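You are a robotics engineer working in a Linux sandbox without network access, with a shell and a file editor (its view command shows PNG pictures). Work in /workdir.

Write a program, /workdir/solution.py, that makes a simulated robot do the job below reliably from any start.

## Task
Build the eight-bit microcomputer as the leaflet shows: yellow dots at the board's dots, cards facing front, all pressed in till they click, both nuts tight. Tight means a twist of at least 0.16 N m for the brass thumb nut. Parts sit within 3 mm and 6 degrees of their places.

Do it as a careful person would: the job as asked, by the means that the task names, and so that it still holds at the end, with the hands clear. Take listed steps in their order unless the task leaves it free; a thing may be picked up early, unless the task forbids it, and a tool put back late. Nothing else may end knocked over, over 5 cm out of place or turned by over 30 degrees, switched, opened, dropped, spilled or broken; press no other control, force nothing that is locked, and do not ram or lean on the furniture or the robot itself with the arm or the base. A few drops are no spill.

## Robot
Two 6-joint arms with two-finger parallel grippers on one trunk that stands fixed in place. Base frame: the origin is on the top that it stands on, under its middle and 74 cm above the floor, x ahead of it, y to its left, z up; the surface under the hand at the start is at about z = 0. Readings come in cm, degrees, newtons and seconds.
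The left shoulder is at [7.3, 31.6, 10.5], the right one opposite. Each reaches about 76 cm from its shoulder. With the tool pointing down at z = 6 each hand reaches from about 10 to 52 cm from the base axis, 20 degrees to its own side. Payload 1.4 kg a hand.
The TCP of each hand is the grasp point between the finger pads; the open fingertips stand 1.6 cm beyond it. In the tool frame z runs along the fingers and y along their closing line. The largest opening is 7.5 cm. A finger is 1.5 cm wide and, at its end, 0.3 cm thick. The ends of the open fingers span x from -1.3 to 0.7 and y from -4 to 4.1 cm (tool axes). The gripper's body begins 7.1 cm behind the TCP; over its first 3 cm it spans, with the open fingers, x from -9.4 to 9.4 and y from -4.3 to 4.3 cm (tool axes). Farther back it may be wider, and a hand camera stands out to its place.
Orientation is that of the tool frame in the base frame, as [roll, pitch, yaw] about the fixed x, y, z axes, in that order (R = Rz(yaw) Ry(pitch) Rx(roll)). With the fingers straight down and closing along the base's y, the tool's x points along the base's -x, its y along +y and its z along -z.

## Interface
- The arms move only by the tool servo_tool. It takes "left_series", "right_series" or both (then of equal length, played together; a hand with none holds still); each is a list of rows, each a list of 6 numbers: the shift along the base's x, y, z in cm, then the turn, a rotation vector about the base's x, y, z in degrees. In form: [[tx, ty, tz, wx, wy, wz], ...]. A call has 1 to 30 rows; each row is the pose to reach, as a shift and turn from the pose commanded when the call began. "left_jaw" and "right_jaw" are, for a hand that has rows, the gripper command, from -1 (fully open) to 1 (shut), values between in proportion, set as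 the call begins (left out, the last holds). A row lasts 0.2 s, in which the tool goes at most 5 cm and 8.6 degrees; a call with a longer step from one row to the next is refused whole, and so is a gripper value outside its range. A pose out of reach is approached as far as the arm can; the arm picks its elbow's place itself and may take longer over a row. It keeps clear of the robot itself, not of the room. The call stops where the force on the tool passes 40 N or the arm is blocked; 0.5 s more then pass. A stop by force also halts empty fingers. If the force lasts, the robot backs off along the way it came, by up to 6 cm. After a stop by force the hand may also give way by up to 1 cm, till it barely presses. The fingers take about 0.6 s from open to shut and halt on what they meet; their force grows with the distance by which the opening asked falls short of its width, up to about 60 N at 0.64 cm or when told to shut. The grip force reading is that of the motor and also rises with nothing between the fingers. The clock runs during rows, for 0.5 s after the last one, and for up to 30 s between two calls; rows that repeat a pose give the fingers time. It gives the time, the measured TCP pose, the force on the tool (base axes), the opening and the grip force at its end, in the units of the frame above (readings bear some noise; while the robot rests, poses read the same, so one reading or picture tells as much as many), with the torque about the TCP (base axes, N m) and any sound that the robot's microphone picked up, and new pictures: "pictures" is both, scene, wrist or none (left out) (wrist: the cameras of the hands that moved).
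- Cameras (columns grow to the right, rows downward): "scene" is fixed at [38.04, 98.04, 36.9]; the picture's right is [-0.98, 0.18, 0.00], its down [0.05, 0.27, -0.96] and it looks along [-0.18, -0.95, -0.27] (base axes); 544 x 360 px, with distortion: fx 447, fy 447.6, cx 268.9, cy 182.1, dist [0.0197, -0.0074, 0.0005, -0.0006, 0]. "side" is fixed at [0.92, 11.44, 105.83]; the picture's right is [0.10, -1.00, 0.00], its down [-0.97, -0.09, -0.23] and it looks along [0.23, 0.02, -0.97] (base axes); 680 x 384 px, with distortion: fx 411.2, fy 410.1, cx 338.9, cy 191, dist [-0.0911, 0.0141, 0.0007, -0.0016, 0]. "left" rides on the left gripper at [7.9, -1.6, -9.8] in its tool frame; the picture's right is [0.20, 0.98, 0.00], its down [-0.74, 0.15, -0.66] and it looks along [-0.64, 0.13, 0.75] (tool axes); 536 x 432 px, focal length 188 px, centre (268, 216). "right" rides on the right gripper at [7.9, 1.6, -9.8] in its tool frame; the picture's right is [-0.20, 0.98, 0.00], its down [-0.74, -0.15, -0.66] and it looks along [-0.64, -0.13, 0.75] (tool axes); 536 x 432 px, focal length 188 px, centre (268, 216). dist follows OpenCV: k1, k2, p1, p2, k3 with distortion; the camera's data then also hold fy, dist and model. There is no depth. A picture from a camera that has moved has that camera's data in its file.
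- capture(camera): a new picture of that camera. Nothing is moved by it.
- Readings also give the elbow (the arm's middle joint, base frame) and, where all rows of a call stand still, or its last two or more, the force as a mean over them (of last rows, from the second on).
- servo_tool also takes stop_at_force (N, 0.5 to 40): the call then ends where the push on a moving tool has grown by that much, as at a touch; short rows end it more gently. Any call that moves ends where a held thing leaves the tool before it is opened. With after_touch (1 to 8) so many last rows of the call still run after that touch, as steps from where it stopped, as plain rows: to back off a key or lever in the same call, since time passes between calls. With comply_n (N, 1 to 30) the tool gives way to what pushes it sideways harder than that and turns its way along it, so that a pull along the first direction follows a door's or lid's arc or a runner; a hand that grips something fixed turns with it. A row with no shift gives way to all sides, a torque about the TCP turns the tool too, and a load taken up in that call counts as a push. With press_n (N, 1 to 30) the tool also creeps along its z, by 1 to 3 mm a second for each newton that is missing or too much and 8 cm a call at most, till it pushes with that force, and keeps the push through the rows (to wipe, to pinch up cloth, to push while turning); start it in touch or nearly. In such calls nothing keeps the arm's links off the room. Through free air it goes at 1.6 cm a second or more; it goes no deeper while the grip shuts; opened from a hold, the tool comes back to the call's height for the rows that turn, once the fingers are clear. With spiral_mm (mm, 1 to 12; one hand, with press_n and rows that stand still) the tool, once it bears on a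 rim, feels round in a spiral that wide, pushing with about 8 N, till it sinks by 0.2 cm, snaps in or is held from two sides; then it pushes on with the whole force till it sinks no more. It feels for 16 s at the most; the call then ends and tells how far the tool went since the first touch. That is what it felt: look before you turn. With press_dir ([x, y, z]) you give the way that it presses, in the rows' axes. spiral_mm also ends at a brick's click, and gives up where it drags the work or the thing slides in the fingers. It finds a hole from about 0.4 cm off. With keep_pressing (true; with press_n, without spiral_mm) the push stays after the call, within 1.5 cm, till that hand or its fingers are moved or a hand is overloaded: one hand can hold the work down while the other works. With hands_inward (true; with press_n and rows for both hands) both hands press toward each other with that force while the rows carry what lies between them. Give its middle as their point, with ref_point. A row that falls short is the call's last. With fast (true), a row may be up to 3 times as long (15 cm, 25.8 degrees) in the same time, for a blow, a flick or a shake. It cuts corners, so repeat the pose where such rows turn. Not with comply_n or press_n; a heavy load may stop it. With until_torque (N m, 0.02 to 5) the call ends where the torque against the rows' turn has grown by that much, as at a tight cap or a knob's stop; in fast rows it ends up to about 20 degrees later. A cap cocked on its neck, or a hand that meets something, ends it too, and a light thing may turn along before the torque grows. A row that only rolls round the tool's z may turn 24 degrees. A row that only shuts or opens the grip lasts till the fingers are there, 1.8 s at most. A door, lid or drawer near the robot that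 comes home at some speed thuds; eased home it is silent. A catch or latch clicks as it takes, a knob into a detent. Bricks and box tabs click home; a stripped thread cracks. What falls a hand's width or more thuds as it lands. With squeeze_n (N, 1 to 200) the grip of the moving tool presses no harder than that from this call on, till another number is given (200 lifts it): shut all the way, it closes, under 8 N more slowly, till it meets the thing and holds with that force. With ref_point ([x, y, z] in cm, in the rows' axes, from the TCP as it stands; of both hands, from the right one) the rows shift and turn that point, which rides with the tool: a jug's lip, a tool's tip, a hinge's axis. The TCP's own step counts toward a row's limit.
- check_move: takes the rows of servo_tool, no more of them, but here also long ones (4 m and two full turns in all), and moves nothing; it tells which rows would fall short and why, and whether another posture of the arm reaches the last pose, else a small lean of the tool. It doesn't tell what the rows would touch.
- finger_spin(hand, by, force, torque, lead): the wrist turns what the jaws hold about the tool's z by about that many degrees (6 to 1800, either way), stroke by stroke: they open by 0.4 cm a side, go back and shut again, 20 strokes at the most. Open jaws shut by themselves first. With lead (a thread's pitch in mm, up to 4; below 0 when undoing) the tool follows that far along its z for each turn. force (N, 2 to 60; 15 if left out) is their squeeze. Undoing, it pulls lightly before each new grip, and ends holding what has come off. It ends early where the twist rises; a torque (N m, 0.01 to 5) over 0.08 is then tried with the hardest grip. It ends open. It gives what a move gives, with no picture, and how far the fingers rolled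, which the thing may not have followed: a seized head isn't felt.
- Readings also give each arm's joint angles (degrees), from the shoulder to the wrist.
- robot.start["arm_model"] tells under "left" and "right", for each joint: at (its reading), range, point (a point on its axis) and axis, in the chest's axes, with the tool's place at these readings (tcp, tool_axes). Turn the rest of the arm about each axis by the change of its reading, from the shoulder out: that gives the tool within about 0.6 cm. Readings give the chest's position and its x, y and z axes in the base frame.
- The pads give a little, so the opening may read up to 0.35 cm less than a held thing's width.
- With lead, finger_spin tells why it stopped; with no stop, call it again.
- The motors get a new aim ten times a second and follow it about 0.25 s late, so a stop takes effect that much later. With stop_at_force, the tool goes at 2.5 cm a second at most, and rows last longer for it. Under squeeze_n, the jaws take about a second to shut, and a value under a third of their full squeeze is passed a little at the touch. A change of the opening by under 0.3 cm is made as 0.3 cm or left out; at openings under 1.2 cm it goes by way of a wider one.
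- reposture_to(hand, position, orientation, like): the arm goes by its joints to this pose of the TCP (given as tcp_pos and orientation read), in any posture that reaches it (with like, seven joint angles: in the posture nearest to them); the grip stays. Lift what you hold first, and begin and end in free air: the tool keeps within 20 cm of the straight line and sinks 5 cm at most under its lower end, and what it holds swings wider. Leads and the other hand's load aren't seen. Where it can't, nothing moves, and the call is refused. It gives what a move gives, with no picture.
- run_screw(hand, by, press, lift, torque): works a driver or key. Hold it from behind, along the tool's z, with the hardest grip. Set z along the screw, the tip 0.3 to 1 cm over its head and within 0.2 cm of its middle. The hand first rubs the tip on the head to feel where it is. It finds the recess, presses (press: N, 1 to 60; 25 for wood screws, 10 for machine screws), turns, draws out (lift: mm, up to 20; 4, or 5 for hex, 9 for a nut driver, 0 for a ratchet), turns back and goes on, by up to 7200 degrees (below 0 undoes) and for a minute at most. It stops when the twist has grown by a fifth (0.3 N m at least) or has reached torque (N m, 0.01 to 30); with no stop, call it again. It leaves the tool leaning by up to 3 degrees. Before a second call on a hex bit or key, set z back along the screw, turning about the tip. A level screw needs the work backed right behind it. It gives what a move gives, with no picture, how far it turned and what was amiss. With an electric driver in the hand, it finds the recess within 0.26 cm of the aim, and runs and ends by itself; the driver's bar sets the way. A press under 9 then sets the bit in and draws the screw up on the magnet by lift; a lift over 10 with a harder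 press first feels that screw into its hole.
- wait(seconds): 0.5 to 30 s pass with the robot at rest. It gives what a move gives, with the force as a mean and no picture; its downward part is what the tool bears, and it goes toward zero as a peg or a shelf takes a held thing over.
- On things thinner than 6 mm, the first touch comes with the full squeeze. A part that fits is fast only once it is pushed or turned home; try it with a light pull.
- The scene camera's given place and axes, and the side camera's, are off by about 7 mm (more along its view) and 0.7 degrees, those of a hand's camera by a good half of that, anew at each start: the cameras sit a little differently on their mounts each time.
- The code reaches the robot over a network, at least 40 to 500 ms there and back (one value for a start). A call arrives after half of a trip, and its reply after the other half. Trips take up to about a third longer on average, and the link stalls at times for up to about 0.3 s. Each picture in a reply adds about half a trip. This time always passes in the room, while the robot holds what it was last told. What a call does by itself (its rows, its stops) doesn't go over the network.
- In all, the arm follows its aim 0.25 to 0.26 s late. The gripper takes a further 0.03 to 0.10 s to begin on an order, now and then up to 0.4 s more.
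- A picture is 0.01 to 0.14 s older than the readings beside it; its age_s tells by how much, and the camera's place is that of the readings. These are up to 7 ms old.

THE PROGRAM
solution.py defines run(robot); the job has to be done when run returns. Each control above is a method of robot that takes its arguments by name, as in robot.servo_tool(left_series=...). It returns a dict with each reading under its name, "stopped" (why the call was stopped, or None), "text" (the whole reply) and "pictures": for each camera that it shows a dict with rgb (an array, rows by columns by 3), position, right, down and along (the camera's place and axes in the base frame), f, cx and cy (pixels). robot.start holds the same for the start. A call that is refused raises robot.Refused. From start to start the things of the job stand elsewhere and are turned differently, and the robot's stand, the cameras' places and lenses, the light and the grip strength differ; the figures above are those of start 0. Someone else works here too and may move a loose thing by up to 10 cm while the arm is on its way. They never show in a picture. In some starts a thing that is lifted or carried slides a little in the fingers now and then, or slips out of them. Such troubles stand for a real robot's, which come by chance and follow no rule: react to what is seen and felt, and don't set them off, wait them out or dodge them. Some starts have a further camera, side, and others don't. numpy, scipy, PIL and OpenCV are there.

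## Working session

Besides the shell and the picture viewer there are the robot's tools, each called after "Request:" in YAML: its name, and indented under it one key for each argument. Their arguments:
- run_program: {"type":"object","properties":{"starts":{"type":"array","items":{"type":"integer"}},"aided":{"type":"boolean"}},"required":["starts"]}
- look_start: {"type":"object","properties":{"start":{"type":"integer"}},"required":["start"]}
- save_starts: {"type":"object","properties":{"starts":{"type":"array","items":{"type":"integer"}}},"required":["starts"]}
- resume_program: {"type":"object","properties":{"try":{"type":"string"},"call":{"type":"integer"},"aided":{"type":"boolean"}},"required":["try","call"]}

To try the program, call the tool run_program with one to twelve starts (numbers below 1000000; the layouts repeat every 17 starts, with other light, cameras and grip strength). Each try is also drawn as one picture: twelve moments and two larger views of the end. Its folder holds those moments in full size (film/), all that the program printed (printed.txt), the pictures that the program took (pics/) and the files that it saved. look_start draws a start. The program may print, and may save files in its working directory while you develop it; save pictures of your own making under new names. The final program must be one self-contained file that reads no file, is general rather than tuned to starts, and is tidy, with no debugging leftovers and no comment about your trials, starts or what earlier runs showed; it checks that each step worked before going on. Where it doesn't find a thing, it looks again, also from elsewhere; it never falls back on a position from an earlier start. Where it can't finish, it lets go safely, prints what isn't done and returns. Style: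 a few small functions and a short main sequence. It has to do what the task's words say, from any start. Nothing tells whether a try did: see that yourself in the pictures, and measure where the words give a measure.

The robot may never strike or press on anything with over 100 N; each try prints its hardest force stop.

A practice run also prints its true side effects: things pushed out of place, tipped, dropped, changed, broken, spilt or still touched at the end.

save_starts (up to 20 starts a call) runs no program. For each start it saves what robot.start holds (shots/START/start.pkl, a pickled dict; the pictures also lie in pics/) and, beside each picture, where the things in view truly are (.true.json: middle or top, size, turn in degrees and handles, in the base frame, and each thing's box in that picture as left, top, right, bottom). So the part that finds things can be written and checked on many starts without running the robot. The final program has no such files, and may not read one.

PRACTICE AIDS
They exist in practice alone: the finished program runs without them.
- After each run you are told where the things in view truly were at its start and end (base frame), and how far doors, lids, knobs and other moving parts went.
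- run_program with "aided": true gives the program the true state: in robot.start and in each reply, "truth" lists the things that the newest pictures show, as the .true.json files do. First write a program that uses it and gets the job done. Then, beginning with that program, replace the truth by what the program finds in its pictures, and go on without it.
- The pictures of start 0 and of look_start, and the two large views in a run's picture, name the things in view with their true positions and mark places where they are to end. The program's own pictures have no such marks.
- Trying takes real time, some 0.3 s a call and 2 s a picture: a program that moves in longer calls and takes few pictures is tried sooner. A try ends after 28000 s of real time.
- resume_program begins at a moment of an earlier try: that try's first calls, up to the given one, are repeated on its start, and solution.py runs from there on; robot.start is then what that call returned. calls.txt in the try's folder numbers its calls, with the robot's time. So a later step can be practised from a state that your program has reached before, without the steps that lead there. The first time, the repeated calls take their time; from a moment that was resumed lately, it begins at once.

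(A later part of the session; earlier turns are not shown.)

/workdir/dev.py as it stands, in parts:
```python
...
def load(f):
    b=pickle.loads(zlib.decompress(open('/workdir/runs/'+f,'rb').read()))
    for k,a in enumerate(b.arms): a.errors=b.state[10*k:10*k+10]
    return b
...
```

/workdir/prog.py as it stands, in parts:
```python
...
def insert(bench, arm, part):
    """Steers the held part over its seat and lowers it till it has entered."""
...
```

```bash
cd /workdir; cat src/e_bench.py src/f_survey.py src/g_skills.py
```

```text
# ---------------------------------------------------------------- the bench: where things are, and ways between them

HAND = np.vstack([grid(np.linspace(-9.4, 9.4, 9), np.linspace(-4.3, 4.3, 5), [-7.1, -10]),
                  grid([-9.4, -4.4, 1], [-6, 6], [-11, -15]), grid([10.5], [-3, 3], [-9, -12])])
PARKED = {"left": np.array([45, -3, 93, 80, 90, 0.0]), "right": np.array([-45, -3, 93, 80, 90, 0.0])}


class Bench:
    """The arms and the things of the job."""

    def __init__(self, robot):
        # A Kalman filter's state: ten errors of each arm, then x, y and yaw of each stand.
        self.state = np.zeros(29)
        self.spread = np.diag(np.array(([2.5] * 6 + [1, 1, 3, 3]) * 2 + [30] * 9) ** 2.0)
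        self.arms = [Arm(robot, side, self.state[10 * k:10 * k + 10]) for k, side in enumerate(SHOULDERS)]
        self.board, self.tray = make_board(), make_tray()
        self.rack = Thing("rack", [box(0, 0, 11.2, 21.2, 0, 1.6, WOOD)], WOOD)
        self.stands, self.parts = [self.board, self.tray, self.rack], make_parts()
        self.robot_body = Thing("robot", [box(0, 0, 9, 9, 0, 100)] + [box(6, y, 9, 9, 0, 16) for y in (30, -30)]
                                + [box(6, y, 8, 22, 0, 1) for y in (26, -26)], BLACK, 50)
        self.robot_body.put(pose())

    def learn(self, arm, stand, seen):
        """Refines an arm's errors from a stand, which lies flat on the table, as its camera saw it."""
        a, s = 10 * (arm.side == "right") + np.arange(10), 20 + 3 * self.stands.index(stand) + np.arange(3)

        def miss(state):
            tool = chain(arm.side, arm.read + arm.skew(arm.read, state[a]))[-1]
            return split(inv(tool) @ flat(*state[s]) @ inv(arm.mount @ seen))

        T = arm.camera @ seen
        self.spread[s, s] += [0.003, 0.003, 0.02]
        for _ in range(2):
            J = np.zeros((6, 29))
            for k in np.r_[a, s]:
                J[:, k] = (miss(self.state + 0.01 * np.eye(29)[k]) - miss(self.state)) / 0.01
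            total = J @ self.spread @ J.T + np.diag([0.2, 0.2, 0.2, 0.6, 0.6, 0.6]) ** 2
            error = miss(self.state)
            if error @ inv(total) @ error < 40 and self.spread[s[0], s[0]] < 100:
                break
            self.state[s], self.spread[s], self.spread[:, s] = [*T[:2, 3], yaw_of(T)], 0, 0
            self.spread[s, s] = 99
        else:
            return
        gain = self.spread @ J.T @ inv(total)
        self.state -= gain @ error
        self.spread -= gain @ J @ self.spread

    def known(self):
        return [thing for thing in self.stands + self.parts if thing.local is not None]

    def scene(self, thing):
        """The model of a thing with the parts on it, among the other things."""
        own, others = list(thing.solids), []
        for other in self.known():
            if other.host is thing:
                own += moved(other.solids, other.local)
            elif other is not thing and norm(other.pose[:3, 3] - thing.pose[:3, 3]) < 22:
                others += moved(other.solids, inv(thing.pose) @ other.pose)
        return Model(own, thing.step, others)

    def see_stand(self, arm, stand, span=0):
        """Fits a stand to the arm's picture; span is how many pixels off it may be."""
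        model, T = self.scene(stand), inv(arm.camera) @ stand.pose
        hidden = arm.hidden(moved(arm.held.solids, arm.held.local) if arm.held else [])
        if span:
            T = aligned(arm.image, hidden, model, T, span)
        slack = np.array([0.4, 0.4, 0.3, 0.7, 0.7, 1]) * (4 if span else 1)
        T, quality = track(arm.image, hidden, model, T, slack, WIDE, inv(stand.pose) @ pose(arm.pose[:3, 3]))
        if quality > 0.25:
            if span:
                self.learn(arm, stand, T)
            stand.put(arm.camera @ T)
        return quality > 0.25

    def see_part(self, arm, part, slack, reaches=NARROW, pivot=np.eye(4)):
        T, quality = track(arm.image, arm.hidden(), self.scene(part), inv(arm.camera) @ part.pose, slack, reaches, pivot)
        if quality > 0.15:
            part.put(arm.camera @ T, part.host)
        return quality > 0.15

    def clearance(self, arm, q, gap, skip=None):
        """How far the hand, and what it holds, would stay from everything else at these joint readings."""
        tool = arm.tool_at(q)
        tips = [low + (high - low) * k for low, high, _ in fingers(gap) for k in (-0.5, 0, 0.35, 0.7, 1)]
        load = [apply(arm.held.local, arm.held.model.points[::5])] if arm.held else []
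        points = apply(tool, np.vstack([HAND] + tips + load))
        things = [thing for thing in self.known() + [self.robot_body] if thing not in (arm.held, skip)]
        before_leaflet = (52 + 0.5 * points[:, 2] - points[:, 0])[points[:, 2] > 3]
        return min(points[:, 2].min(), points[:len(HAND), 2].min() - 3, before_leaflet.min(), *(t.distance(points).min() for t in things))

    def rise(self, arm, q, level):
        """A way straight up till the lowest point is at that level, leaning the hand where the wrist ends."""
        tool = arm.tool_at(q)
        foot = (tool @ arm.held.local)[:3, 3] if arm.held else apply(tool, FINGERTIP)
        axis, path, lean = apply(flat(0, 0, q[0]), [0, 1, 0]), [q], 0
        for height in np.linspace(0, level - foot[2], int(max(level - foot[2], 0) / 1.5) + 2)[1:] * (level > foot[2]):
            for lean in sorted(np.arange(-60, 61, 2), key=lambda a: abs(a - lean)):
                q = arm.solve(up(height) @ pose(foot, axis * lean) @ pose(-foot) @ tool)
                if room(q) > 1.5:
                    path.append(q)
                    break
        return path

    def travel(self, arm, goal):
        """Goes to joint readings by the lowest way that is clear, once the other arm is out of the way."""
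        for other in self.arms:
            if other is not arm and np.abs(other.read - PARKED[other.side]).max() > 8 and goal is not PARKED[arm.side]:
                self.travel(other, PARKED[other.side])
        ways = []
        enough = min(1.5, *(self.clearance(arm, q, arm.gap) - 0.3 for q in (arm.read, goal)))
        for level in (0, 4, 6.5, 9.5, 12, 15, 19):
            out, home = self.rise(arm, arm.read, level), self.rise(arm, goal, level)[::-1]
            path = out[1:] + arm.between(out[-1], home[0], 2) + home[1:]
            ways.append((min(self.clearance(arm, q, arm.gap) for q in path), path))
            if ways[-1][0] >= enough:
                break
        clear, path = max(ways, key=lambda way: way[0])
        if clear < min(enough, 0.3):
            raise Setback("no clear way for the %s arm" % arm.side)
        arm.follow(path)


# ---------------------------------------------------------------- finding things

def look_from(bench, arm, swing, radius, height):
    """Takes a picture from above the table; the result is the arm as it stood then."""
    T = flat(*SHOULDERS[arm.side][:2], swing) @ pose([radius, 0, height], [0, 170, 0])
    bench.travel(arm, arm.solve(T))
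    arm.snap()
    return copy(arm)


def look_around(bench, arm):
    outward = 1 if arm.side == "left" else -1
    return [look_from(bench, arm, outward * swing, 27, 17) for swing in (-70, -35, 0, 35)]


# ---------------------------------------------------------------- picking and placing

TILTS = [tilt for tilt in range(-45, 46, 5) if tilt]
HAND_OVER = 25


def tilt_cost(tilt):
    return abs(tilt) * (0.5 + abs(tilt) / 40)


def fits(bench, arm, part, T, grasp):
    """Whether the open hand is clear of everything else with the part at T."""
    return bench.clearance(arm, arm.solve(up(0.3) @ T @ grasp), part.width + 1.2, part) > 0.1


def free_spots(bench, part):
    """Poses on the table, between the arms, where a part may be set down."""
    others = [thing for thing in bench.known() + [bench.robot_body] if thing is not part]
    spots = []
    for x, y, yaw in grid(np.arange(14, 45, 3), np.arange(-15, 28, 3), range(0, 1 if part.kind == "nut" else 360, 30)):
        T = flat(x, y, yaw)
        outline = apply(T, part.model.points[::9] * [1, 1, 0] + [0, 0, 0.5])
        if min(thing.distance(outline).min() for thing in others) > 2.5:
            spots.append(T)
    return np.array(spots).reshape(-1, 4, 4)


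def plan(bench, part):
    """The arm and grasp for a part, and where it goes: None for its seat, or a spot to take it anew."""
    spins = np.array([flat(0, 0, turn) for turn in part.turns])
    seats = bench.board.pose @ part.seat @ spins
    holds = [(arm, hold(part.height, yaw, tilt), tilt_cost(tilt)) for arm in bench.arms for yaw in part.yaws for tilt in TILTS]

    def ease(arm, grasp, places, lift):
        strains = arm.strain(places @ grasp, lift)
        return next((strains[k] for k in np.argsort(strains)[:4]
                     if strains[k] < np.inf and fits(bench, arm, part, places[k], grasp)), np.inf)

    takes = [cost + ease(arm, grasp, part.pose[None], 2.5) for arm, grasp, cost in holds]
    gives = [ease(arm, grasp, seats, part.depth + 1.5) for arm, grasp, _ in holds]
    options = [(take + give, arm, grasp, None) for (arm, grasp, _), take, give in zip(holds, takes, gives)]
    if min(option[0] for option in options) > HAND_OVER and part.kind != "card":
        spots = free_spots(bench, part)
        at = [np.min([arm.strain(spots @ spin @ grasp, 2.5) for spin in spins[::2]], 0) for arm, grasp, _ in holds]
        onward = np.min([cost + give + there for (_, _, cost), give, there in zip(holds, gives, at)], 0)
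        onward += 0.1 * norm(spots[:, :2, 3] - part.pose[:2, 3], axis=1)
        for (arm, grasp, _), take, there in zip(holds, takes, at):
            options += [(HAND_OVER + take + (there + onward)[k], arm, grasp, spots[k]) for k in np.argsort(there + onward)[:3]]
    for cost, arm, grasp, spot in sorted((o for o in options if o[0] < np.inf), key=lambda option: option[0]):
        if spot is None or fits(bench, arm, part, spot, grasp):
            return arm, grasp, spot
    raise Setback("no arm can bring the %s to its place" % part.name)


def easiest(bench, arm, part, T, lift):
    """Of the ways in which the held part may lie at T, the one that suits the arm best."""
    spins = np.array([flat(0, 0, turn) for turn in part.turns])
    tools = T @ spins @ inv(part.local)
    cramped = [bench.clearance(arm, arm.solve(up(lift) @ tool), arm.gap) < 0.3 for tool in tools]
    return spins[np.argmin(arm.strain(tools, lift) + 0.05 * np.abs(joints_for(arm.side, tools)[:, 5]) + 99 * np.array(cramped))]


def look_at(bench, arm, part, span=0):
    """Takes a picture and fits a part that is at rest, after the stand that it is on."""
    arm.snap()
    if part.host and not bench.see_stand(arm, part.host, span):
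        raise Setback("the %s is not where it was" % part.host.name)
    slack = (0.2, 0.1, 0.03, 1, 0.2, 0.5) if part.kind == "card" else (1, 1, 0.03 if part.host else 0.2, 0.3, 0.3, 4)
    if part.kind == "nut":
        slack = slack[:5] + (0.01,)
    if not bench.see_part(arm, part, slack, WIDE if span and not part.host else NARROW) and part.kind != "card":
        raise Setback("the %s is not where it was" % part.name)


def look_at_board(bench, arm, span=0):
    """Takes a picture and fits the board and the held part, which can only slide and turn between the pads."""
    arm.snap()
    if not bench.see_stand(arm, bench.board, span):
        raise Setback("the board is not where it was")
    if arm.held:
        bench.see_part(arm, arm.held, (0.2, 0.003, 0.03, 0.03, 1, 0.03), NARROW, inv(arm.held.local) @ pose(FINGERTIP))


def hover(bench, arm, T, height):
    foot = (T @ arm.held.local)[2, 3] if arm.held else apply(T, FINGERTIP)[2]
    bench.travel(arm, bench.rise(arm, arm.solve(T), foot + height)[-1])


def pick(bench, arm, part, grasp):
    hover(bench, arm, part.pose @ grasp, 4)
    arm.jaws(part.width + 1.8)
    look_at(bench, arm, part, 24)
    arm.go(up(1.6) @ part.pose @ grasp)
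    look_at(bench, arm, part)
    for _ in range(3):
        arm.settle(part.pose @ grasp, FINGERTIP, 0.07)
        look_at(bench, arm, part)
        off = split(inv(part.pose @ grasp @ pose(FINGERTIP)) @ arm.pose @ pose(FINGERTIP))
        if norm(off[:3]) < 0.15:
            break
    arm.push(0)
    arm.jaws(0, 30 if part.kind == "chip" else 60)
    if abs(arm.gap - part.width) > 0.3:
        raise Setback("the fingers missed the %s" % part.name)
    off *= [1, 0, 1, 0, 1, 0]
    part.put(arm.pose @ inv(grasp @ pose(FINGERTIP) @ pose(off[:3], off[3:]) @ pose(-FINGERTIP)), arm)
    arm.held = part
    arm.go(up(1.5) @ arm.pose, 1)


def let_go(arm, host):
    part = arm.held
    arm.push(0)
    arm.jaws(part.width + 1.2)
    part.put(part.pose, host)
    arm.held = None
    arm.go(up(part.top - part.height + 0.8) @ arm.pose, 1)


def set_down(bench, arm, spot):
    part = arm.held
    T = spot @ easiest(bench, arm, part, spot, 2.5) @ inv(part.local)
    hover(bench, arm, T, 2.5)
    arm.settle(up(0.5) @ T, part.local[:3, 3], 0.2)
    arm.lower(1)
    let_go(arm, None)
    part.put(flat(*part.pose[:2, 3], yaw_of(part.pose)))


def fetch(bench, part):
    """Gets a part into a hand that can fit it, by way of the table if need be."""
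    for _ in range(3):
        arm, grasp, spot = plan(bench, part)
        pick(bench, arm, part, grasp)
        if spot is None:
            return
        set_down(bench, arm, spot)
    raise Setback("the %s can't be handed over" % part.name)


# ---------------------------------------------------------------- fitting

def insert(bench, arm, part):
    """Steers the held part over its seat and lowers it till it has entered."""
    seat = part.seat @ easiest(bench, arm, part, bench.board.pose @ part.seat, part.depth + 1.5)

    def tool(height, aside=(0, 0)):
        return bench.board.pose @ pose([*aside, part.depth + height]) @ seat @ inv(part.local)

    def miss():
        return (inv(bench.board.pose) @ part.pose)[:3, 3] - seat[:3, 3] - [0, 0, part.depth]

    hover(bench, arm, tool(0), 2.5)
    look_at_board(bench, arm, 24)
    for aside in ((0, 0), (0, 0), (0, 0.17), (0, -0.17), (0.17, 0), (-0.17, 0)):
        arm.go(tool(1, aside), 1)
        look_at_board(bench, arm)
        for _ in range(4):
            arm.settle(tool(0.3, aside), part.local[:3, 3], 0.05)
            look_at_board(bench, arm)
            if norm(miss()[:2] - aside) < 0.09:
                break
        arm.lower(miss()[2] + part.entry + 0.35)
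        look_at_board(bench, arm)
        if miss()[2] < -0.5 * part.entry and norm(miss()[:2]) < 0.3:
            return seat
        arm.push(0)
        arm.go(up(0.8 - min(miss()[2], 0)) @ arm.pose, 1)
    raise Setback("the %s does not enter" % part.name)


def press_home(arm, point):
    """Presses harder and harder till it clicks."""
    clicks = arm.clicks
    for force in (4, 10, 16, 22, 28):
        arm.push(force, point)
        if arm.clicks > clicks:
            break
    arm.push(0)
    return arm.clicks > clicks


def press_chip(bench, arm, part):
    """Presses on the chip's middle with the lower corners of the fingertips."""
    corner = min(([x, 0, FINGERTIP[2]] for x in (-0.56, 0.71)), key=lambda point: apply(arm.pose, point)[2])
    arm.jaws(min(1.2, part.width / 2))
    for _ in range(3):
        look_at_board(bench, arm)
        above = apply(bench.board.pose @ part.seat, [0, 0, part.top + 0.45])
        T = pose(above - apply(arm.pose, corner)) @ arm.pose
        if norm(T[:3, 3] - arm.pose[:3, 3]) < 0.15:
            break
        arm.settle(T, corner, 0.08)
    arm.lower(0.7)
    clicked = press_home(arm, corner)
    arm.go(up(1.5) @ arm.pose, 1)
    if not clicked:
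        raise Setback("the %s did not click" % part.name)


def strokes(bench, part):
    """The arm, and the tool poses in the board's frame, for the longest clockwise stroke on a nut."""
    options = []
    for arm in bench.arms:
        for tilt in range(-35, 36, 5):
            tools = np.array([part.seat @ hold(0.5, -yaw, tilt) for yaw in range(0, 720, 6)])
            free = room(joints_for(arm.side, bench.board.pose @ up(0.5) @ tools) - arm.errors[:6]) > 5
            for run in np.split(np.arange(len(free)), np.flatnonzero(~free)):
                if len(run) > 6:
                    options.append((min(len(run), 38) * 0.9 ** (abs(tilt) / 5), arm, tools[run[1:38]]))
    for _, arm, tools in sorted(options, key=lambda option: -option[0]):
        if all(bench.clearance(arm, arm.solve(bench.board.pose @ T), 3.6, part) > 0 for T in tools[::3]):
            return arm, tools
    raise Setback("no arm can turn the %s" % part.name)


def tighten(bench, part):
    """Runs a nut down stroke by stroke, till the wrist feels well over the twist that is asked."""
    arm, tools = strokes(bench, part)
    hover(bench, arm, bench.board.pose @ tools[0], 2)
    arm.jaws(3.6)
    look_at_board(bench, arm, 24)
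    for _ in range(4000 // (6 * len(tools)) + 3):
        arm.settle(bench.board.pose @ tools[0], FINGERTIP, 0.1)
        look_at_board(bench, arm)
        path = [arm.solve(bench.board.pose @ T) for T in tools]
        arm.follow(path[:1])
        arm.jaws(0, 50)
        if abs(arm.gap - part.width) > 0.3:
            raise Setback("the %s is not on its stud" % part.name)
        arm.follow(path[1:], until_torque=0.25)
        reached = np.argmin(norm(np.array(path) - arm.read, axis=1))
        while reached < len(path) - 1 and arm.twist < TIGHT:
            reached += 1
            arm.follow([path[reached]])
        tight = arm.twist >= TIGHT
        arm.push(0)
        arm.jaws(3.6)
        if tight:
            return arm.go(up(1.8) @ arm.pose, 1)
        arm.follow(path[reached::-1])
    raise Setback("the %s does not get tight" % part.name)


def fit(bench, part):
    if part.host not in bench.arms:
        fetch(bench, part)
    arm = part.host
    seat = insert(bench, arm, part)
    if part.kind == "card" and not press_home(arm, part.local[:3, 3]):
        raise Setback("the %s did not click" % part.name)
    let_go(arm, bench.board)
    part.local = seat
    if part.kind == "chip":
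        press_chip(bench, arm, part)
    if part.kind == "nut":
        tighten(bench, part)
    part.done = True
```

```bash
cd /workdir; cat dev.py; cat ev.py; cat tr.py; cat solution.py; cat data.py
```

```text
import sys,pickle,time,os,traceback,zlib
sys.path.insert(0,'/workdir')
import prog
from prog import *
np.set_printoptions(precision=2,suppress=True,linewidth=200)
LOG=open('log.txt','w');ROBOT=[None];N=[0];LAST={};T0=time.time()
def now(): return getattr(ROBOT[0],'_n',1)-1+N[0]
def say(*a): print('[%s]'%now(),*[str(x).replace('np.float64','') for x in a],file=LOG,flush=True)
def wrap(cls,name):
    def deco(f):
        old=getattr(cls,name)
        setattr(cls,name,lambda *a,**k:f(old,*a,**k));return f
    return deco
@wrap(Arm,'note')
def _(old,s,o):
    old(s,o);ROBOT[0]=s.robot;s.F=np.array(o[s.side+'_ft_force']);s.M=np.array(o[s.side+'_wrist_torque']);s.t=o['time'];s.ff=o[s.side+'_finger_force']
    extra=[l for l in o['text'].split('\n') if not any(l.startswith(x) for x in('time','left_','right_','chest','left joints','right joints','truth','stops so','stopped'))]
    if (extra or o['stopped']) and o is not s.robot.start: say('  !!',o['stopped'],extra)
Arm.__getstate__=lambda s:{k:v for k,v in s.__dict__.items() if k not in('robot','image')}
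Arm.__copy__=lambda s:(lambda c:(c.__dict__.update(s.__dict__),c)[1])(Arm.__new__(Arm))
@wrap(Arm,'snap')
def _(old,s):
    o=s.robot.capture(camera=s.side);s.image=o['pictures'][s.side]['rgb'].astype(np.float32);s.n=now();s.truth=o.get('truth')
    LAST.setdefault('snaps',[]).append(dict(n=s.n,side=s.side,read=s.read,gap=s.gap,mount=s.mount,errors=s.errors.copy(),truth=s.truth,held=s.held and (s.held.name,s.held.local)))
def draw(image,hidden,model,T,z=2,crop=(0,0,536,262)):
    im=cv2.resize(np.ascontiguousarray(image.astype(np.uint8)[...,::-1]),None,fx=z,fy=z,interpolation=cv2.INTER_CUBIC)
    pts,out,step=model.edges(T,hidden)
    if len(pts):
        uv,n,w=nearest_edges(image,T,pts,out,step,1);r=((uv-pixels(apply(T,pts)))*n).sum(1);w=w/(1+(r/.45)**2)**2
        for p,k in zip((pixels(apply(T,pts))+.5)*z-.5,w): cv2.circle(im,tuple(int(round(a*16)) for a in p),10,(255,255,0) if k>.3 else (0,0,255),-1,cv2.LINE_AA,4)
    return im[crop[1]*z:crop[3]*z,crop[0]*z:crop[2]*z][::-1,::-1]
@wrap(prog,'track')
def _(old,image,hidden,model,start,*a):
    T,q=old(image,hidden,model,start,*a);LAST['track']=(image,hidden,model,T);LAST['q']=q;return T,q
def dump(tag,z=2,crop=(0,0,536,262)):
    cv2.imwrite('%04d_%s.jpg'%(now(),tag.replace(' ','_')),draw(*LAST['track'],z=z,crop=crop),[1,88])
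def keep(arm,thing): LAST.setdefault('fits',[]).append(dict(n=arm.n,side=arm.side,name=thing.name,T=LAST['track'][3],q=LAST['q'],on={p.name:p.local for p in BENCH[0].parts if p.host is thing},host=getattr(thing.host,'name',None) or getattr(thing.host,'side',None)))
BENCH=[None]
@wrap(Bench,'see_stand')
def _(old,s,arm,stand,*a,**k):
    BENCH[0]=s;P=stand.pose;r=old(s,arm,stand,*a,**k);say('   see',stand.name,a,'q %.2f'%LAST['q'],split(inv(P)@stand.pose));dump(stand.name);keep(arm,stand);return r
@wrap(Bench,'see_part')
def _(old,s,arm,part,*a,**k):
    BENCH[0]=s;P=part.pose;r=old(s,arm,part,*a,**k);ex=''
    if arm.held is part:
        ex='rel %s'%split(inv(s.board.pose@part.seat)@part.pose)
        ex+=' true %s'%true_rel(arm.truth,part)
    say('   see',part.name,'q %.2f'%LAST['q'],split(inv(P)@part.pose),ex);dump(part.name,3,(130,40,410,240));keep(arm,part);return r
@wrap(Arm,'settle')
def _(old,s,T,point,*a,**k):
    n=now();r=old(s,T,point,*a,**k);say('   settle',now()-n,apply(s.pose,point)-apply(T,point),split(inv(T)@s.pose)[3:],'bias',s.bias);return r
@wrap(Arm,'push')
def _(old,s,F,*a):
    P=s.pose;r=old(s,F,*a)
    if F: say('   push',F,s.F,apply(s.pose,FINGERTIP)-apply(P,FINGERTIP))
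@wrap(Arm,'jaws')
def _(old,s,gap,*a):
    old(s,gap,*a)
    if gap==0: say('   grip',s.gap,s.ff)
@wrap(Arm,'follow')
def _(old,s,path,*a,**k):
    old(s,path,*a,**k)
    if k or (len(path)==1 and s.gap<2.5 and not s.held): say('   turn',s.twist,s.aim-s.read,s.gap)
@wrap(prog,'plan')
def _(old,b,part):
    t=time.time();r=old(b,part);g=r[1];say(' plan',part.name,r[0].side,'tilt %.0f'%np.degrees(np.arccos(-g[2,2])),r[0].solve(part.pose@g),None if r[2] is None else split(r[2]),'%.1fs'%(time.time()-t));return r
@wrap(prog,'strokes')
def _(old,b,part):
    r=old(b,part);say(' strokes',r[0].side,len(r[1])*6,'tilt %.0f'%np.degrees(np.arccos(-r[1][0][2,2])));return r
for name in('insert','press_chip','tighten','set_down','pick'):
    wrap(prog,name)(lambda old,*a,name=name:(say(' '+name),old(*a))[1])
@wrap(prog,'fit')
def _(old,b,part):
    save(b);say('FIT',part.name,'real %.0f cpu %.0f'%(time.time()-T0,time.process_time()))
    try: return old(b,part)
    except Setback as e: say('SETBACK',e);raise
def save(b,name='state'): open('%s_%d.pkl'%(name,now()),'wb').write(zlib.compress(pickle.dumps(b)))
def finish():
    pickle.dump({k:LAST.get(k) for k in('snaps','fits')},open('data.pkl','wb'));say('END real %.0f cpu %.0f'%(time.time()-T0,time.process_time()))
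def load(f):
    b=pickle.loads(zlib.decompress(open('/workdir/runs/'+f,'rb').read()))
    for k,a in enumerate(b.arms): a.errors=b.state[10*k:10*k+10]
    return b
def resume(robot,f):
    b=load(f);N[0]=int(f[:-4].split('_')[-1])
    for a in b.arms: a.robot=robot;a.note(robot.start)
    return b
LAY=pickle.load(open('/workdir/layouts.pkl','rb'))
def layout(robot):
    B=[t for t in robot.start['truth'] if 'main' in t['name']][0]
    return min(range(17),key=lambda k:norm(np.array([t for t in LAY[k] if 'main' in t['name']][0]['centre'])-B['centre']))
def cheat(b,lay):
    L=LAY[lay]
    g=lambda n:[flat(*t['centre'][:2],t['yaw'],t['foot_top_z'][0]) for t in L if n in t['name']]
    b.board.put(g('main')[0]);b.tray.put(g('processor')[0]@flat(3.09,-4.77,0,-.4));b.rack.put(g('red c')[0]@flat(0,.12,0,-.8))
    src=[g('processor')[0],*g('memory'),g('window')[0],g('timer')[0],g('clock')[0],g('relay')[0]]+[g(c[0].split()[0]+' c')[0]@pose([0,.12,0],[2.3,0,0]) for c in CARDS]+g('bar')+g('nut')
    for p,T in zip(b.parts,src): p.put(T,dict(chip=b.tray,nut=b.tray,card=b.rack,bar=None)[p.kind])
def opening(robot):
    b=Bench(robot);BENCH[0]=b
    for a in b.arms: a.resync();a.follow(b.rise(a,a.read,15.5))
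    V={a:look_around(b,a) for a in b.arms[::-1]}
    for a in b.arms:
        q=a.find_fingers(np.mean([v.image for v in V[a]],0));say('mount',a.side,'%.2f'%q,split(a.mount@inv(MOUNTS[a.side])))
        for v in V[a]: v.mount=a.mount
    cheat(b,layout(robot))
    for s in b.stands:
        for a in b.arms:
            v=min(V[a],key=lambda v:norm(pixels(apply(inv(v.camera),s.pose[:3,3]))-[268,130])+1e3*(apply(inv(v.camera),s.pose[:3,3])[2]<3))
            if norm((pixels(apply(inv(v.camera),s.pose[:3,3]))-[268,130])/[2,1])<100 and norm(v.camera[:2,3]-s.pose[:2,3])<32: b.see_stand(v,s,40)
    return b
def true_rel(truth,part):
    B=[t for t in truth or [] if 'main' in t['name']]
    if not B: return None
    S=flat(*B[0]['centre'][:2],B[0]['yaw'])@part.seat
    w=part.name.split();key=w[0]+' c' if part.kind=='card' else w[-2] if w[-1]=='chip' else w[-1]
    C=[t for t in truth if key in t['name']]
    if not C: return None
    c=min(C,key=lambda t:norm(t['centre'][:2]-S[:2,3]))
    return np.r_[apply(inv(S),[*c['centre'][:2],c['foot_top_z'][0]]),(c['yaw']-B[0]['yaw']+180)%360-180,c['tilt']]
import os;os.chdir('/tmp')
import sys;sys.path.insert(0,'/workdir')
import dev,prog,time,data
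from dev import *
from data import snaps,arm_of,image,fits as old_fits,PARTS
import glob
class R:
    start={s+k:v for s,y in(('left',30),('right',-30)) for k,v in(('_tcp_pos',[35,y,12]),('_orientation',[180,0,180]),('_finger_gap',7.5),('_wrist_torque',[0,0,0]),('_ft_force',[0,0,0]),('_finger_force',0))}|dict(text='',time=0,stopped=None)
def gain(ims):
    p=np.array(ims)[:,:262:3,::3].reshape(-1,3)+20;r=p[:,2]/p[:,0]
    return np.float32(TABLE/(np.median(p[r>np.percentile(r,75)],0)-20))
def session(d):
    D,S=snaps(d);b=Bench(R());BENCH[0]=b;t=Bench(R());cheat(t,int(d.split('start')[1])%17)
    G={s:gain([image(x['file']) for x in S[:8] if x['side']==s]) for s in('left','right')}
    M={s['side']:s['mount'] for s in S};V=[]
    for s in S[:12 if '023_' in d else 8]:
        a=arm_of(d,s);a.mount=M[a.side];a.errors=b.arms[a.side=='right'].errors;a.image=a.image*G[a.side];V.append(a)
    return b,t,V
def sessions(p='02[345]_*'): return sorted(glob.glob('/workdir/runs/'+p))
import sys,re
from data import *
def rel(truth,part,idx=None):
    B=[t for t in truth if 'main' in t['name']]
    if not B: return None
    S=flat(*B[0]['centre'][:2],B[0]['yaw'])@part.seat
    w=part.name.split();key=w[0]+' c' if part.kind=='card' else w[-2] if w[-1]=='chip' else w[-1]
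    C=[t for t in truth if key in t['name']]
    if not C: return None
    c=min(C,key=lambda t:norm(t['centre'][:2]-S[:2,3]))
    return np.r_[apply(inv(S),[*c['centre'][:2],c['foot_top_z'][0]]),(c['yaw']-B[0]['yaw']+180)%360-180,c['tilt']]
if __name__=='__main__':
    d,name=sys.argv[1:3];d=glob.glob('runs/'+d)[0]
    D,S=snaps(d);S={s['n']:s for s in S};on=False
    for l in open(d+'/log.txt'):
        if 'FIT' in l: on=name in l
        if not on or 'see board' in l or 'see rack' in l or 'see tray' in l or 'settle' in l: continue
        m=re.match(r'\[(\d+)\].*see (.*) q (\S+).* rel (\[.*?\])',l)
        if m: print(m[1],'q',m[3],m[4],'true',rel(S[int(m[1])]['truth'],PARTS[m[2]]),'gap',S[int(m[1])]['gap'])
        elif 'see' not in l: print(l.strip()[:130])
import sys; sys.path.insert(0,'/workdir')
from dev import *
def run(robot):
  try:
    b=opening(robot)
    k={0:1,1:8,2:13,3:5,5:9,10:14}[layout(robot)];part=b.parts[k]
    fetch(b,part);arm=part.host
    seat = part.seat @ easiest(b, arm, part, b.board.pose @ part.seat, part.depth + 1.5)
    tool=lambda height, aside=(0, 0): b.board.pose @ pose([*aside, part.depth + height]) @ seat @ inv(part.local)
    hover(b,arm,tool(0),2.5);look_at_board(b,arm,24)
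    for aside in ((0,.35),(.35,0),(0,-.35),(-.35,0),(.3,.3),(-.4,-.4)):
        say('TRY',aside)
        arm.go(tool(1, aside), 1);look_at_board(b,arm)
        for _ in range(2): arm.settle(tool(0.3, aside), part.local[:3, 3], 0.07);look_at_board(b,arm)
        arm.lower(.6);look_at_board(b,arm)
        P=arm.pose@part.local;t=arm.t
        o=robot.servo_tool(**{arm.side+'_series':[[0]*6]*3},press_n=6,spiral_mm=6,press_dir=[0,0,-1]);arm.note(o)
        say('SPIRAL',arm.t-t,arm.F,(arm.pose@part.local)[:3,3]-P[:3,3]);look_at_board(b,arm)
        for i in range(4):
            o=robot.servo_tool(**{arm.side+'_series':[[0,0,.5,0,0,0],[0,0,1,0,0,0]]});arm.note(o);say('  up',arm.F,(arm.pose@part.local)[:3,3]-P[:3,3])
        arm.resync()
  except Exception: say(traceback.format_exc());print('crash')
  finally: finish()
import pickle,glob,os,numpy as np,cv2
from prog import *
np.set_printoptions(precision=2,suppress=True,linewidth=200)
def image(f): return cv2.imread(f)[...,::-1].astype(np.float32)
def snaps(d):
    D=pickle.load(open(d+'/data.pkl','rb'));S=D['snaps'] or []
    F=sorted((f for f in glob.glob(d+'/pics/*.png') if '/000_' not in f),key=lambda f:int(f.split('/')[-1].split('_')[0]))[-len(S):]
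    for s,f in zip(S,F): s['file']=f
    return D,S
def arm_of(run,s):
    a=Arm.__new__(Arm);a.side,a.read,a.gap,a.mount,a.errors,a.held=s['side'],s['read'],s['gap'],s['mount'],s['errors'].copy(),None;a.n=s['n'];a.truth=s['truth']
    a.image=image(s['file']);return a
PARTS={p.name:p for p in make_parts()}
def fits(pattern,name):
    for d in sorted(glob.glob('/workdir/runs/'+pattern)):
        if not os.path.exists(d+'/data.pkl'): continue
        D,S=snaps(d);run=d.split('/')[-1];S={s['n']:s for s in S}
        last={}
        for s in S.values(): last[s['side']]=s['mount']
        for f in D['fits'] or []:
            if name in f['name'] and f['n'] in S:
                s=dict(S[f['n']],mount=last[f['side']]);a=arm_of(run,s)
                hidden=a.hidden(moved(PARTS[s['held'][0]].solids,s['held'][1]) if s['held'] and f['name']!=s['held'][0] else [])
                yield dict(f,run=run,arm=a,image=a.image,hidden=hidden,held=s['held'])
def ortho(image,T,z,x0,x1,y0,y1,res):
    X,Y=np.meshgrid(np.arange(x0,x1,1/res),np.arange(y1,y0,-1/res));P=apply(T,np.stack([X,Y,0*X+z],-1));uv=pixels(P).astype(np.float32)
    return cv2.remap(image,uv,None,cv2.INTER_CUBIC),uv,P
```

View /workdir/start0/pics/000_side.png

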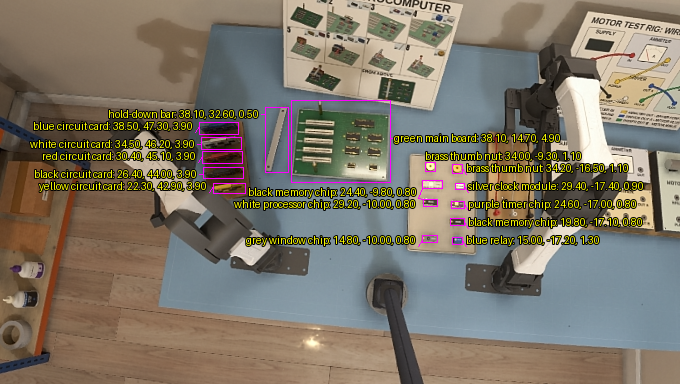

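View /workdir/start0/pics/000_scene.png

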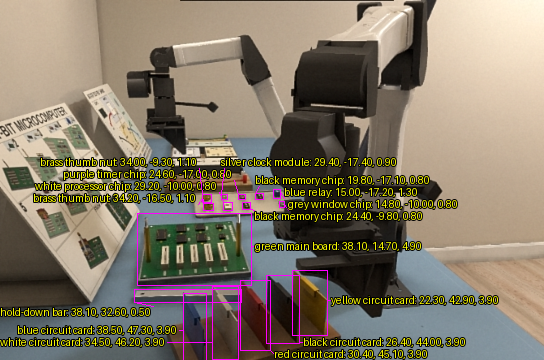

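```bash
cd /workdir; cat /tmp/a.py; cat plantest.py; cat mont.py; ls runs | tr '\n' ' '; python -c "
import pickle,numpy as np
L=pickle.load(open('layouts.pkl','rb'))
for k in range(17):
    g=lambda n:[t for t in L[k] if n in t['name']][0]
    print(k,*['%s %5.1f %5.1f %4.0f |'%(n,*g(n)['centre'][:2],g(n)['yaw']) for n in('main','processor','red c','bar')])
print([t['name'] for t in L[0]])
"
```

```text
import sys;sys.path.insert(0,'/workdir')
from ev import *
PCB=(44,83,51)
S=dict(board=(swatches([box(0,0,24.55,18.35,0,1.4,PCB)]+[box(SLOT_X,y,7.65,1.21,1.4,2.6,(150,138,115)) for *_,y in CARDS]+[box(c[5],c[6],c[7],c[8],1.4,1.83,(55,50,42)) for c in CHIPS],.6,TABLE),1.2,360,8),
 tray=(swatches([box(0,0,17.8,25.8,0,.4,(178,163,146))],.6,TABLE),1.5,180,8),
 bar=(swatches([box(0,0,1.8,18.6,0,1,(142,133,128))],.35,TABLE),.8,180,5))
for d in sessions()[int(sys.argv[1])::2]:
    b,t,V=session(d);out=[];t0=time.time()
    for n,(sw,step,full,dy) in S.items():
        G=grid(np.arange(5,56,step),np.arange(-45,66,step),np.arange(0,full,dy));P=flat(*G.T);th=dict(board=t.board,tray=t.tray,bar=t.parts[12])[n];tr=th.pose
        C=[]
        for v in V[:8]:
            c=apply(inv(v.camera),P[:,:3,3]);i=np.flatnonzero((np.abs(pixels(c)-[268,140])<[268,140]).all(1)&(norm(c,axis=1)<45)&(c[:,2]>5))
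            s=likeness(v.image,v.hidden(),sw,inv(v.camera)@P[i])
            for _ in range(3):
                k=s.argmax();C.append((s[k],v,P[i[k]]));s[(norm(G[i,:2]-G[i[k],:2],axis=1)<3)&(np.abs((G[i,2]-G[i[k],2]+full/2)%full-full/2)<20)]=0
        R2=[]
        for s,v,T in sorted(C,key=lambda c:-c[0])[:8]:
            T2,q=track(v.image,v.hidden(),th.model,inv(v.camera)@T,(2,2,1.5,3,3,5) if n!='bar' else (2,2,1,1,1,5),WIDE);W=v.camera@T2
            good=norm(W[:2,3]-tr[:2,3])<4 and abs((yaw_of(W)-yaw_of(tr)+full/2)%full-full/2)<9
            s2=likeness(v.image,v.hidden(),sw,T2[None])[0];R2.append((s2*q**.5,s,s2,q,good))
        g=max([r for r in R2 if r[-1]],default=[0]*5);w=max([r for r in R2 if not r[-1]],default=[0]*5)
        out.append('%s %s/%s%s'%(n,np.array(g[:4]),np.array(w[:4]),' XX' if w[0]>g[0] else ''))
    print(d[-2:],*out,flush=True)
import os;os.chdir('/tmp')
from dev import *
class R:
    start={s+k:v for s,y in(('left',30),('right',-30)) for k,v in(('_tcp_pos',[35,y,12]),('_orientation',[180,0,180]),('_finger_gap',7.5),('_wrist_torque',[0,0,0]),('_ft_force',[0,0,0]),('_finger_force',0))}|dict(text='',time=0,stopped=None)
for lay in map(int,sys.argv[1:]):
    b=Bench(R());cheat(b,lay);out=[];t0=time.time()
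    for p in b.parts:
        s=''
        try:
            for _ in range(3):
                a,g,spot=prog.plan(b,p);s+='%s%.0f'%(a.side[0],np.degrees(np.arccos(-g[2,2])))
                if spot is None: break
                p.put(spot);s+='>'
        except Setback: s+='FAIL'
        p.put(b.board.pose@p.seat,b.board)
        if p.kind=='nut':
            try: a,t=prog.strokes(b,p);s+='(%s%.0f:%d)'%(a.side[0],np.degrees(np.arccos(-t[0][2,2])),6*len(t))
            except Setback: s+='(FAIL)'
        out.append(s)
    print(lay,' '.join(out[:7]),'|',' '.join(out[7:12]),'|',' '.join(out[12:]),'%.0fs'%(time.time()-t0),flush=True)
import sys,cv2,numpy as np
# usage: mont.py out cols scale [rot] files...
out,cols,sc=sys.argv[1],int(sys.argv[2]),float(sys.argv[3])
fs=sys.argv[4:]
rot=False
if fs[0]=='rot': rot=True; fs=fs[1:]
crop=None
if fs[0].startswith('crop='): crop=[int(a) for a in fs[0][5:].split(',')]; fs=fs[1:]
ims=[]
for f in fs:
    im=cv2.imread(f)
    if crop: im=im[crop[1]:crop[3],crop[0]:crop[2]]
    if rot: im=im[::-1,::-1]
    im=cv2.resize(im,None,fx=sc,fy=sc,interpolation=cv2.INTER_CUBIC if sc>=1 else cv2.INTER_AREA)
    cv2.putText(im,f.split('/')[-1][:-4],(3,14),0,0.45,(0,255,255),1)
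    ims.append(im)
H=max(i.shape[0] for i in ims);W=max(i.shape[1] for i in ims)
ims=[cv2.copyMakeBorder(i,0,H-i.shape[0],0,W-i.shape[1],cv2.BORDER_CONSTANT) for i in ims]
while len(ims)%cols: ims.append(np.zeros_like(ims[0]))
cv2.imwrite(out,np.vstack([np.hstack(ims[i:i+cols]) for i in range(0,len(ims),cols)]))
002_start0 003_start0 004_start0 005_start0 006_start0 007_start1 008_start1 009_start1 010_start4 011_start4 012_start4 013_start4 014_start4 015_start4 016_start4 017_start4 018_start4 019_start4 020_start4 021_start1 021_start14 021_start4 022_start4 023_start17 023_start19 023_start20 023_start22 023_start23 023_start24 023_start25 023_start26 023_start29 023_start30 024_start34 024_start35 024_start36 024_start37 024_start38 024_start39 025_start51 025_start52 025_start53 025_start54 0 main  38.1  14.7  -89 | processor  29.2 -10.0  -89 | red c  30.4  45.1  -75 | bar  38.1  32.6  -96 |
1 main  28.7   2.4  -93 | processor  42.6 -18.8  -90 | red c  27.6  37.0 -102 | bar  49.0  20.5   -5 |
2 main  34.6  16.1  -90 | processor  33.1  -9.3  -93 | red c  32.6  40.0  -86 | bar  16.8  19.6 -174 |
3 main  35.2   3.7  -10 | processor  40.5 -17.7  -95 | red c  27.0  36.4  -82 | bar  28.9  24.8  -94 |
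4 main  29.9  17.7  -83 | processor  36.3  -8.7  -88 | red c  41.2  44.2  -82 | bar  46.4  16.1  -11 |
5 main  23.0  14.2  -88 | processor  34.0  -7.5  -90 | red c  28.0  43.1 -108 | bar  29.8  30.4  -88 |
6 main  25.3  15.7  180 | processor  32.7  -6.7  -77 | red c  35.3  39.0 -110 | bar  28.9  53.0  -81 |
7 main  31.0  21.5   14 | processor  29.0  -0.2  -89 | red c  19.8  54.3  -78 | bar  38.1  38.9  -76 |
8 main  29.2  12.5  -90 | processor  37.8 -14.9  -90 | red c  30.9  38.3  -61 | bar  47.0  33.0    0 |
9 main  32.3  -4.1  -89 | processor  37.5 -28.9  -83 | red c  33.1  23.9  -74 | bar  13.2   6.5  -19 |
10 main  34.4  15.1  -87 | processor  35.4  -9.3  -86 | red c  19.9  44.7  -75 | bar  33.2  32.3  -89 |
11 main  34.0  25.0 -153 | processor  31.2   2.4  -88 | red c  31.2  56.6  -76 | bar  24.6  45.0  -95 |
12 main  37.3  -5.2  -79 | processor  33.8 -30.8  -93 | red c  41.9  25.0  -75 | bar  15.6  21.1 -177 |
13 main  36.4  -6.9  -88 | processor  36.4 -30.1  -92 | red c  41.1  26.3  -73 | bar  14.3  10.1  -73 |
14 main  34.0   1.2  101 | processor  36.2 -23.5  -93 | red c  28.7  27.8 -117 | bar   8.8  12.2  -19 |
15 main  29.6  12.9  -19 | processor  26.7 -10.1  -96 | red c  28.4  46.6  -76 | bar  31.0  34.0 -100 |
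16 main  23.1  -5.9   -8 | processor  30.8 -25.7  -83 | red c  35.0  26.1  -94 | bar  32.0  14.0   92 |
['green main board', 'hold-down bar', 'white processor chip', 'black memory chip', 'black memory chip', 'grey window chip', 'purple timer chip', 'silver clock module', 'blue relay', 'red circuit card', 'yellow circuit card', 'blue circuit card', 'white circuit card', 'black circuit card', 'brass thumb nut', 'brass thumb nut']
```

```bash
cd /workdir; ls runs/024_start35/*.jpg | sed 's/.*\///' | grep -v -E "board|tray|rack" | tr '\n' ' ' | cut -c1-3000; grep -c "" runs/024_*/log.txt; grep -h -E "FIT|SETB" runs/024_start35/log.txt | cut -c1-60
```

```text
0029_processor.jpg 0031_processor.jpg 0036_processor.jpg 0038_processor.jpg 0043_processor.jpg 0045_processor.jpg 0050_processor.jpg 0060_processor.jpg 0062_processor.jpg 0066_processor.jpg 0070_processor.jpg 0078_processor.jpg 0080_processor.jpg 0084_processor.jpg 0086_processor.jpg 0090_processor.jpg 0092_processor.jpg 0096_processor.jpg 0100_processor.jpg 0102_processor.jpg 0106_processor.jpg 0108_processor.jpg 0114_processor.jpg 0116_processor.jpg 0120_processor.jpg 0128_processor.jpg 0130_processor.jpg 0147_first_memory_chip.jpg 0149_first_memory_chip.jpg 0152_first_memory_chip.jpg 0157_first_memory_chip.jpg 0159_first_memory_chip.jpg 0168_first_memory_chip.jpg 0173_first_memory_chip.jpg 0175_first_memory_chip.jpg 0179_first_memory_chip.jpg 0181_first_memory_chip.jpg 0183_first_memory_chip.jpg 0187_first_memory_chip.jpg 0195_first_memory_chip.jpg 0199_first_memory_chip.jpg 0201_first_memory_chip.jpg 0205_first_memory_chip.jpg 0208_first_memory_chip.jpg 0214_first_memory_chip.jpg 0216_first_memory_chip.jpg 0220_first_memory_chip.jpg 0231_first_memory_chip.jpg 0242_first_memory_chip.jpg 0250_first_memory_chip.jpg 0252_first_memory_chip.jpg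 0256_first_memory_chip.jpg 0264_first_memory_chip.jpg 0271_first_memory_chip.jpg 0273_first_memory_chip.jpg 0291_second_memory_chip.jpg 0293_second_memory_chip.jpg 0297_second_memory_chip.jpg 0299_second_memory_chip.jpg 0304_second_memory_chip.jpg 0306_second_memory_chip.jpg 0310_second_memory_chip.jpg 0312_second_memory_chip.jpg 0314_second_memory_chip.jpg 0318_second_memory_chip.jpg 0322_second_memory_chip.jpg 0326_second_memory_chip.jpg 0328_second_memory_chip.jpg 0332_second_memory_chip.jpg 0337_second_memory_chip.jpg 0341_second_memory_chip.jpg 0343_second_memory_chip.jpg 0347_second_memory_chip.jpg 0349_second_memory_chip.jpg 0351_second_memory_chip.jpg 0353_second_memory_chip.jpg 0357_second_memory_chip.jpg 0359_second_memory_chip.jpg 0365_second_memory_chip.jpg 0367_second_memory_chip.jpg 0371_second_memory_chip.jpg 0376_second_memory_chip.jpg 0378_second_memory_chip.jpg 0394_window_chip.jpg 0396_window_chip.jpg 0399_window_chip.jpg 0403_window_chip.jpg 0408_window_chip.jpg 0410_window_chip.jpg 0415_window_chip.jpg 0421_window_chip.jpg 0423_window_chip.jpg 0427_window_chip.jpg 0430_window_chip.jpg 0432_window_chip.jpg 0436_window_chip.jpg 0441_window_chip.jpg 0446_window_chip.jpg 0448_window_chip.jpg 0450_window_chip.jpg 0454_window_chip.jpg 0463_window_chip.jpg 0465_window_chip.jpg 0469_window_chip.jpg 0471_window_chip.jpg 0473_window_chip.jpg 0475_window_chip.jpg 0479_window_chip.jpg 0486_window_chip.jpg 0495_window_chip.jpg 0497_window_chip.jpg 0513_timer.jpg 0515_timer.jpg 0518_timer.jpg 0520_timer.jpg 0525_timer.jpg 0527_timer.jpg 0535_timer.jpg 0540_timer.jpg 0542_timer.jpg 0560_clock.jpg 0562_clock.jpg 0564_clock.jpg 0568_clock.jpg 0573_clock.jpg 0575_clock.jpg 0579_clock.jpg 0581_clock.jpg 0583_clock.jpg 0587_clock.jpg 0594_clock.jpg 0596_clock.jpg 0598_clock.jpg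 0616_relay.jpg 0618_relay.jpg
runs/024_start34/log.txt:515
runs/024_start35/log.txt:635
runs/024_start36/log.txt:642
runs/024_start37/log.txt:735
runs/024_start38/log.txt:178
runs/024_start39/log.txt:550
[24] FIT processor real 30 cpu 2
[132] SETBACK the processor does not enter
[142] FIT first memory chip real 193 cpu 10
[275] SETBACK the first memory chip does not enter
[286] FIT second memory chip real 379 cpu 19
[380] SETBACK the second memory chip does not enter
[390] FIT window chip real 502 cpu 27
[499] SETBACK the window chip does not enter
[509] FIT timer real 655 cpu 36
[557] FIT clock real 714 cpu 40
[613] FIT relay real 775 cpu 44
[655] FIT red card real 820 cpu 47
[664] SETBACK the rack is not where it was
[667] FIT yellow card real 835 cpu 47
[702] FIT blue card real 881 cpu 50
[730] FIT white card real 919 cpu 52
[735] SETBACK the rack is not where it was
[738] FIT black card real 927 cpu 53
[741] SETBACK the rack is not where it was
[744] FIT bar real 933 cpu 53
[778] FIT back nut real 975 cpu 56
[975] FIT front nut real 1450 cpu 68
[1030] SETBACK the front nut is not on its stud
```

```bash
cd /workdir; cat > /tmp/b.py <<'E'
import sys;sys.path.insert(0,'/workdir')
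from ev import *
ims=[]
for name,pat in (('clock','024_start3[45]'),('window','024_start3[67]'),('yellow c','024_start3[46]'),('black c','024_start3[47]'),('bar','024_start3[46]'),('back nut','024_start3[56]')):
    F=list(old_fits(pat,name));runs=sorted({f['run'] for f in F})
    for r in runs[:2]:
        G=[f for f in F if f['run']==r];H=[f for f in G if f['held']]
        for f in [G[0]]+H[2:3]:
            im=f['image'][:262,110:426][::-1,::-1,::-1].astype(np.uint8).copy();cv2.putText(im,'%s %s %d'%(name,r[-2:],f['n']),(3,12),0,.4,(0,255,255));ims.append(im)
while len(ims)%6: ims.append(ims[0]*0)
cv2.imwrite('/workdir/v/m.jpg',np.vstack([np.hstack(ims[i:i+6]) for i in range(0,len(ims),6)]),[1,90])
E
cp prog.py prog_broken.py; python /tmp/b.py
```

```text
(no output)
```

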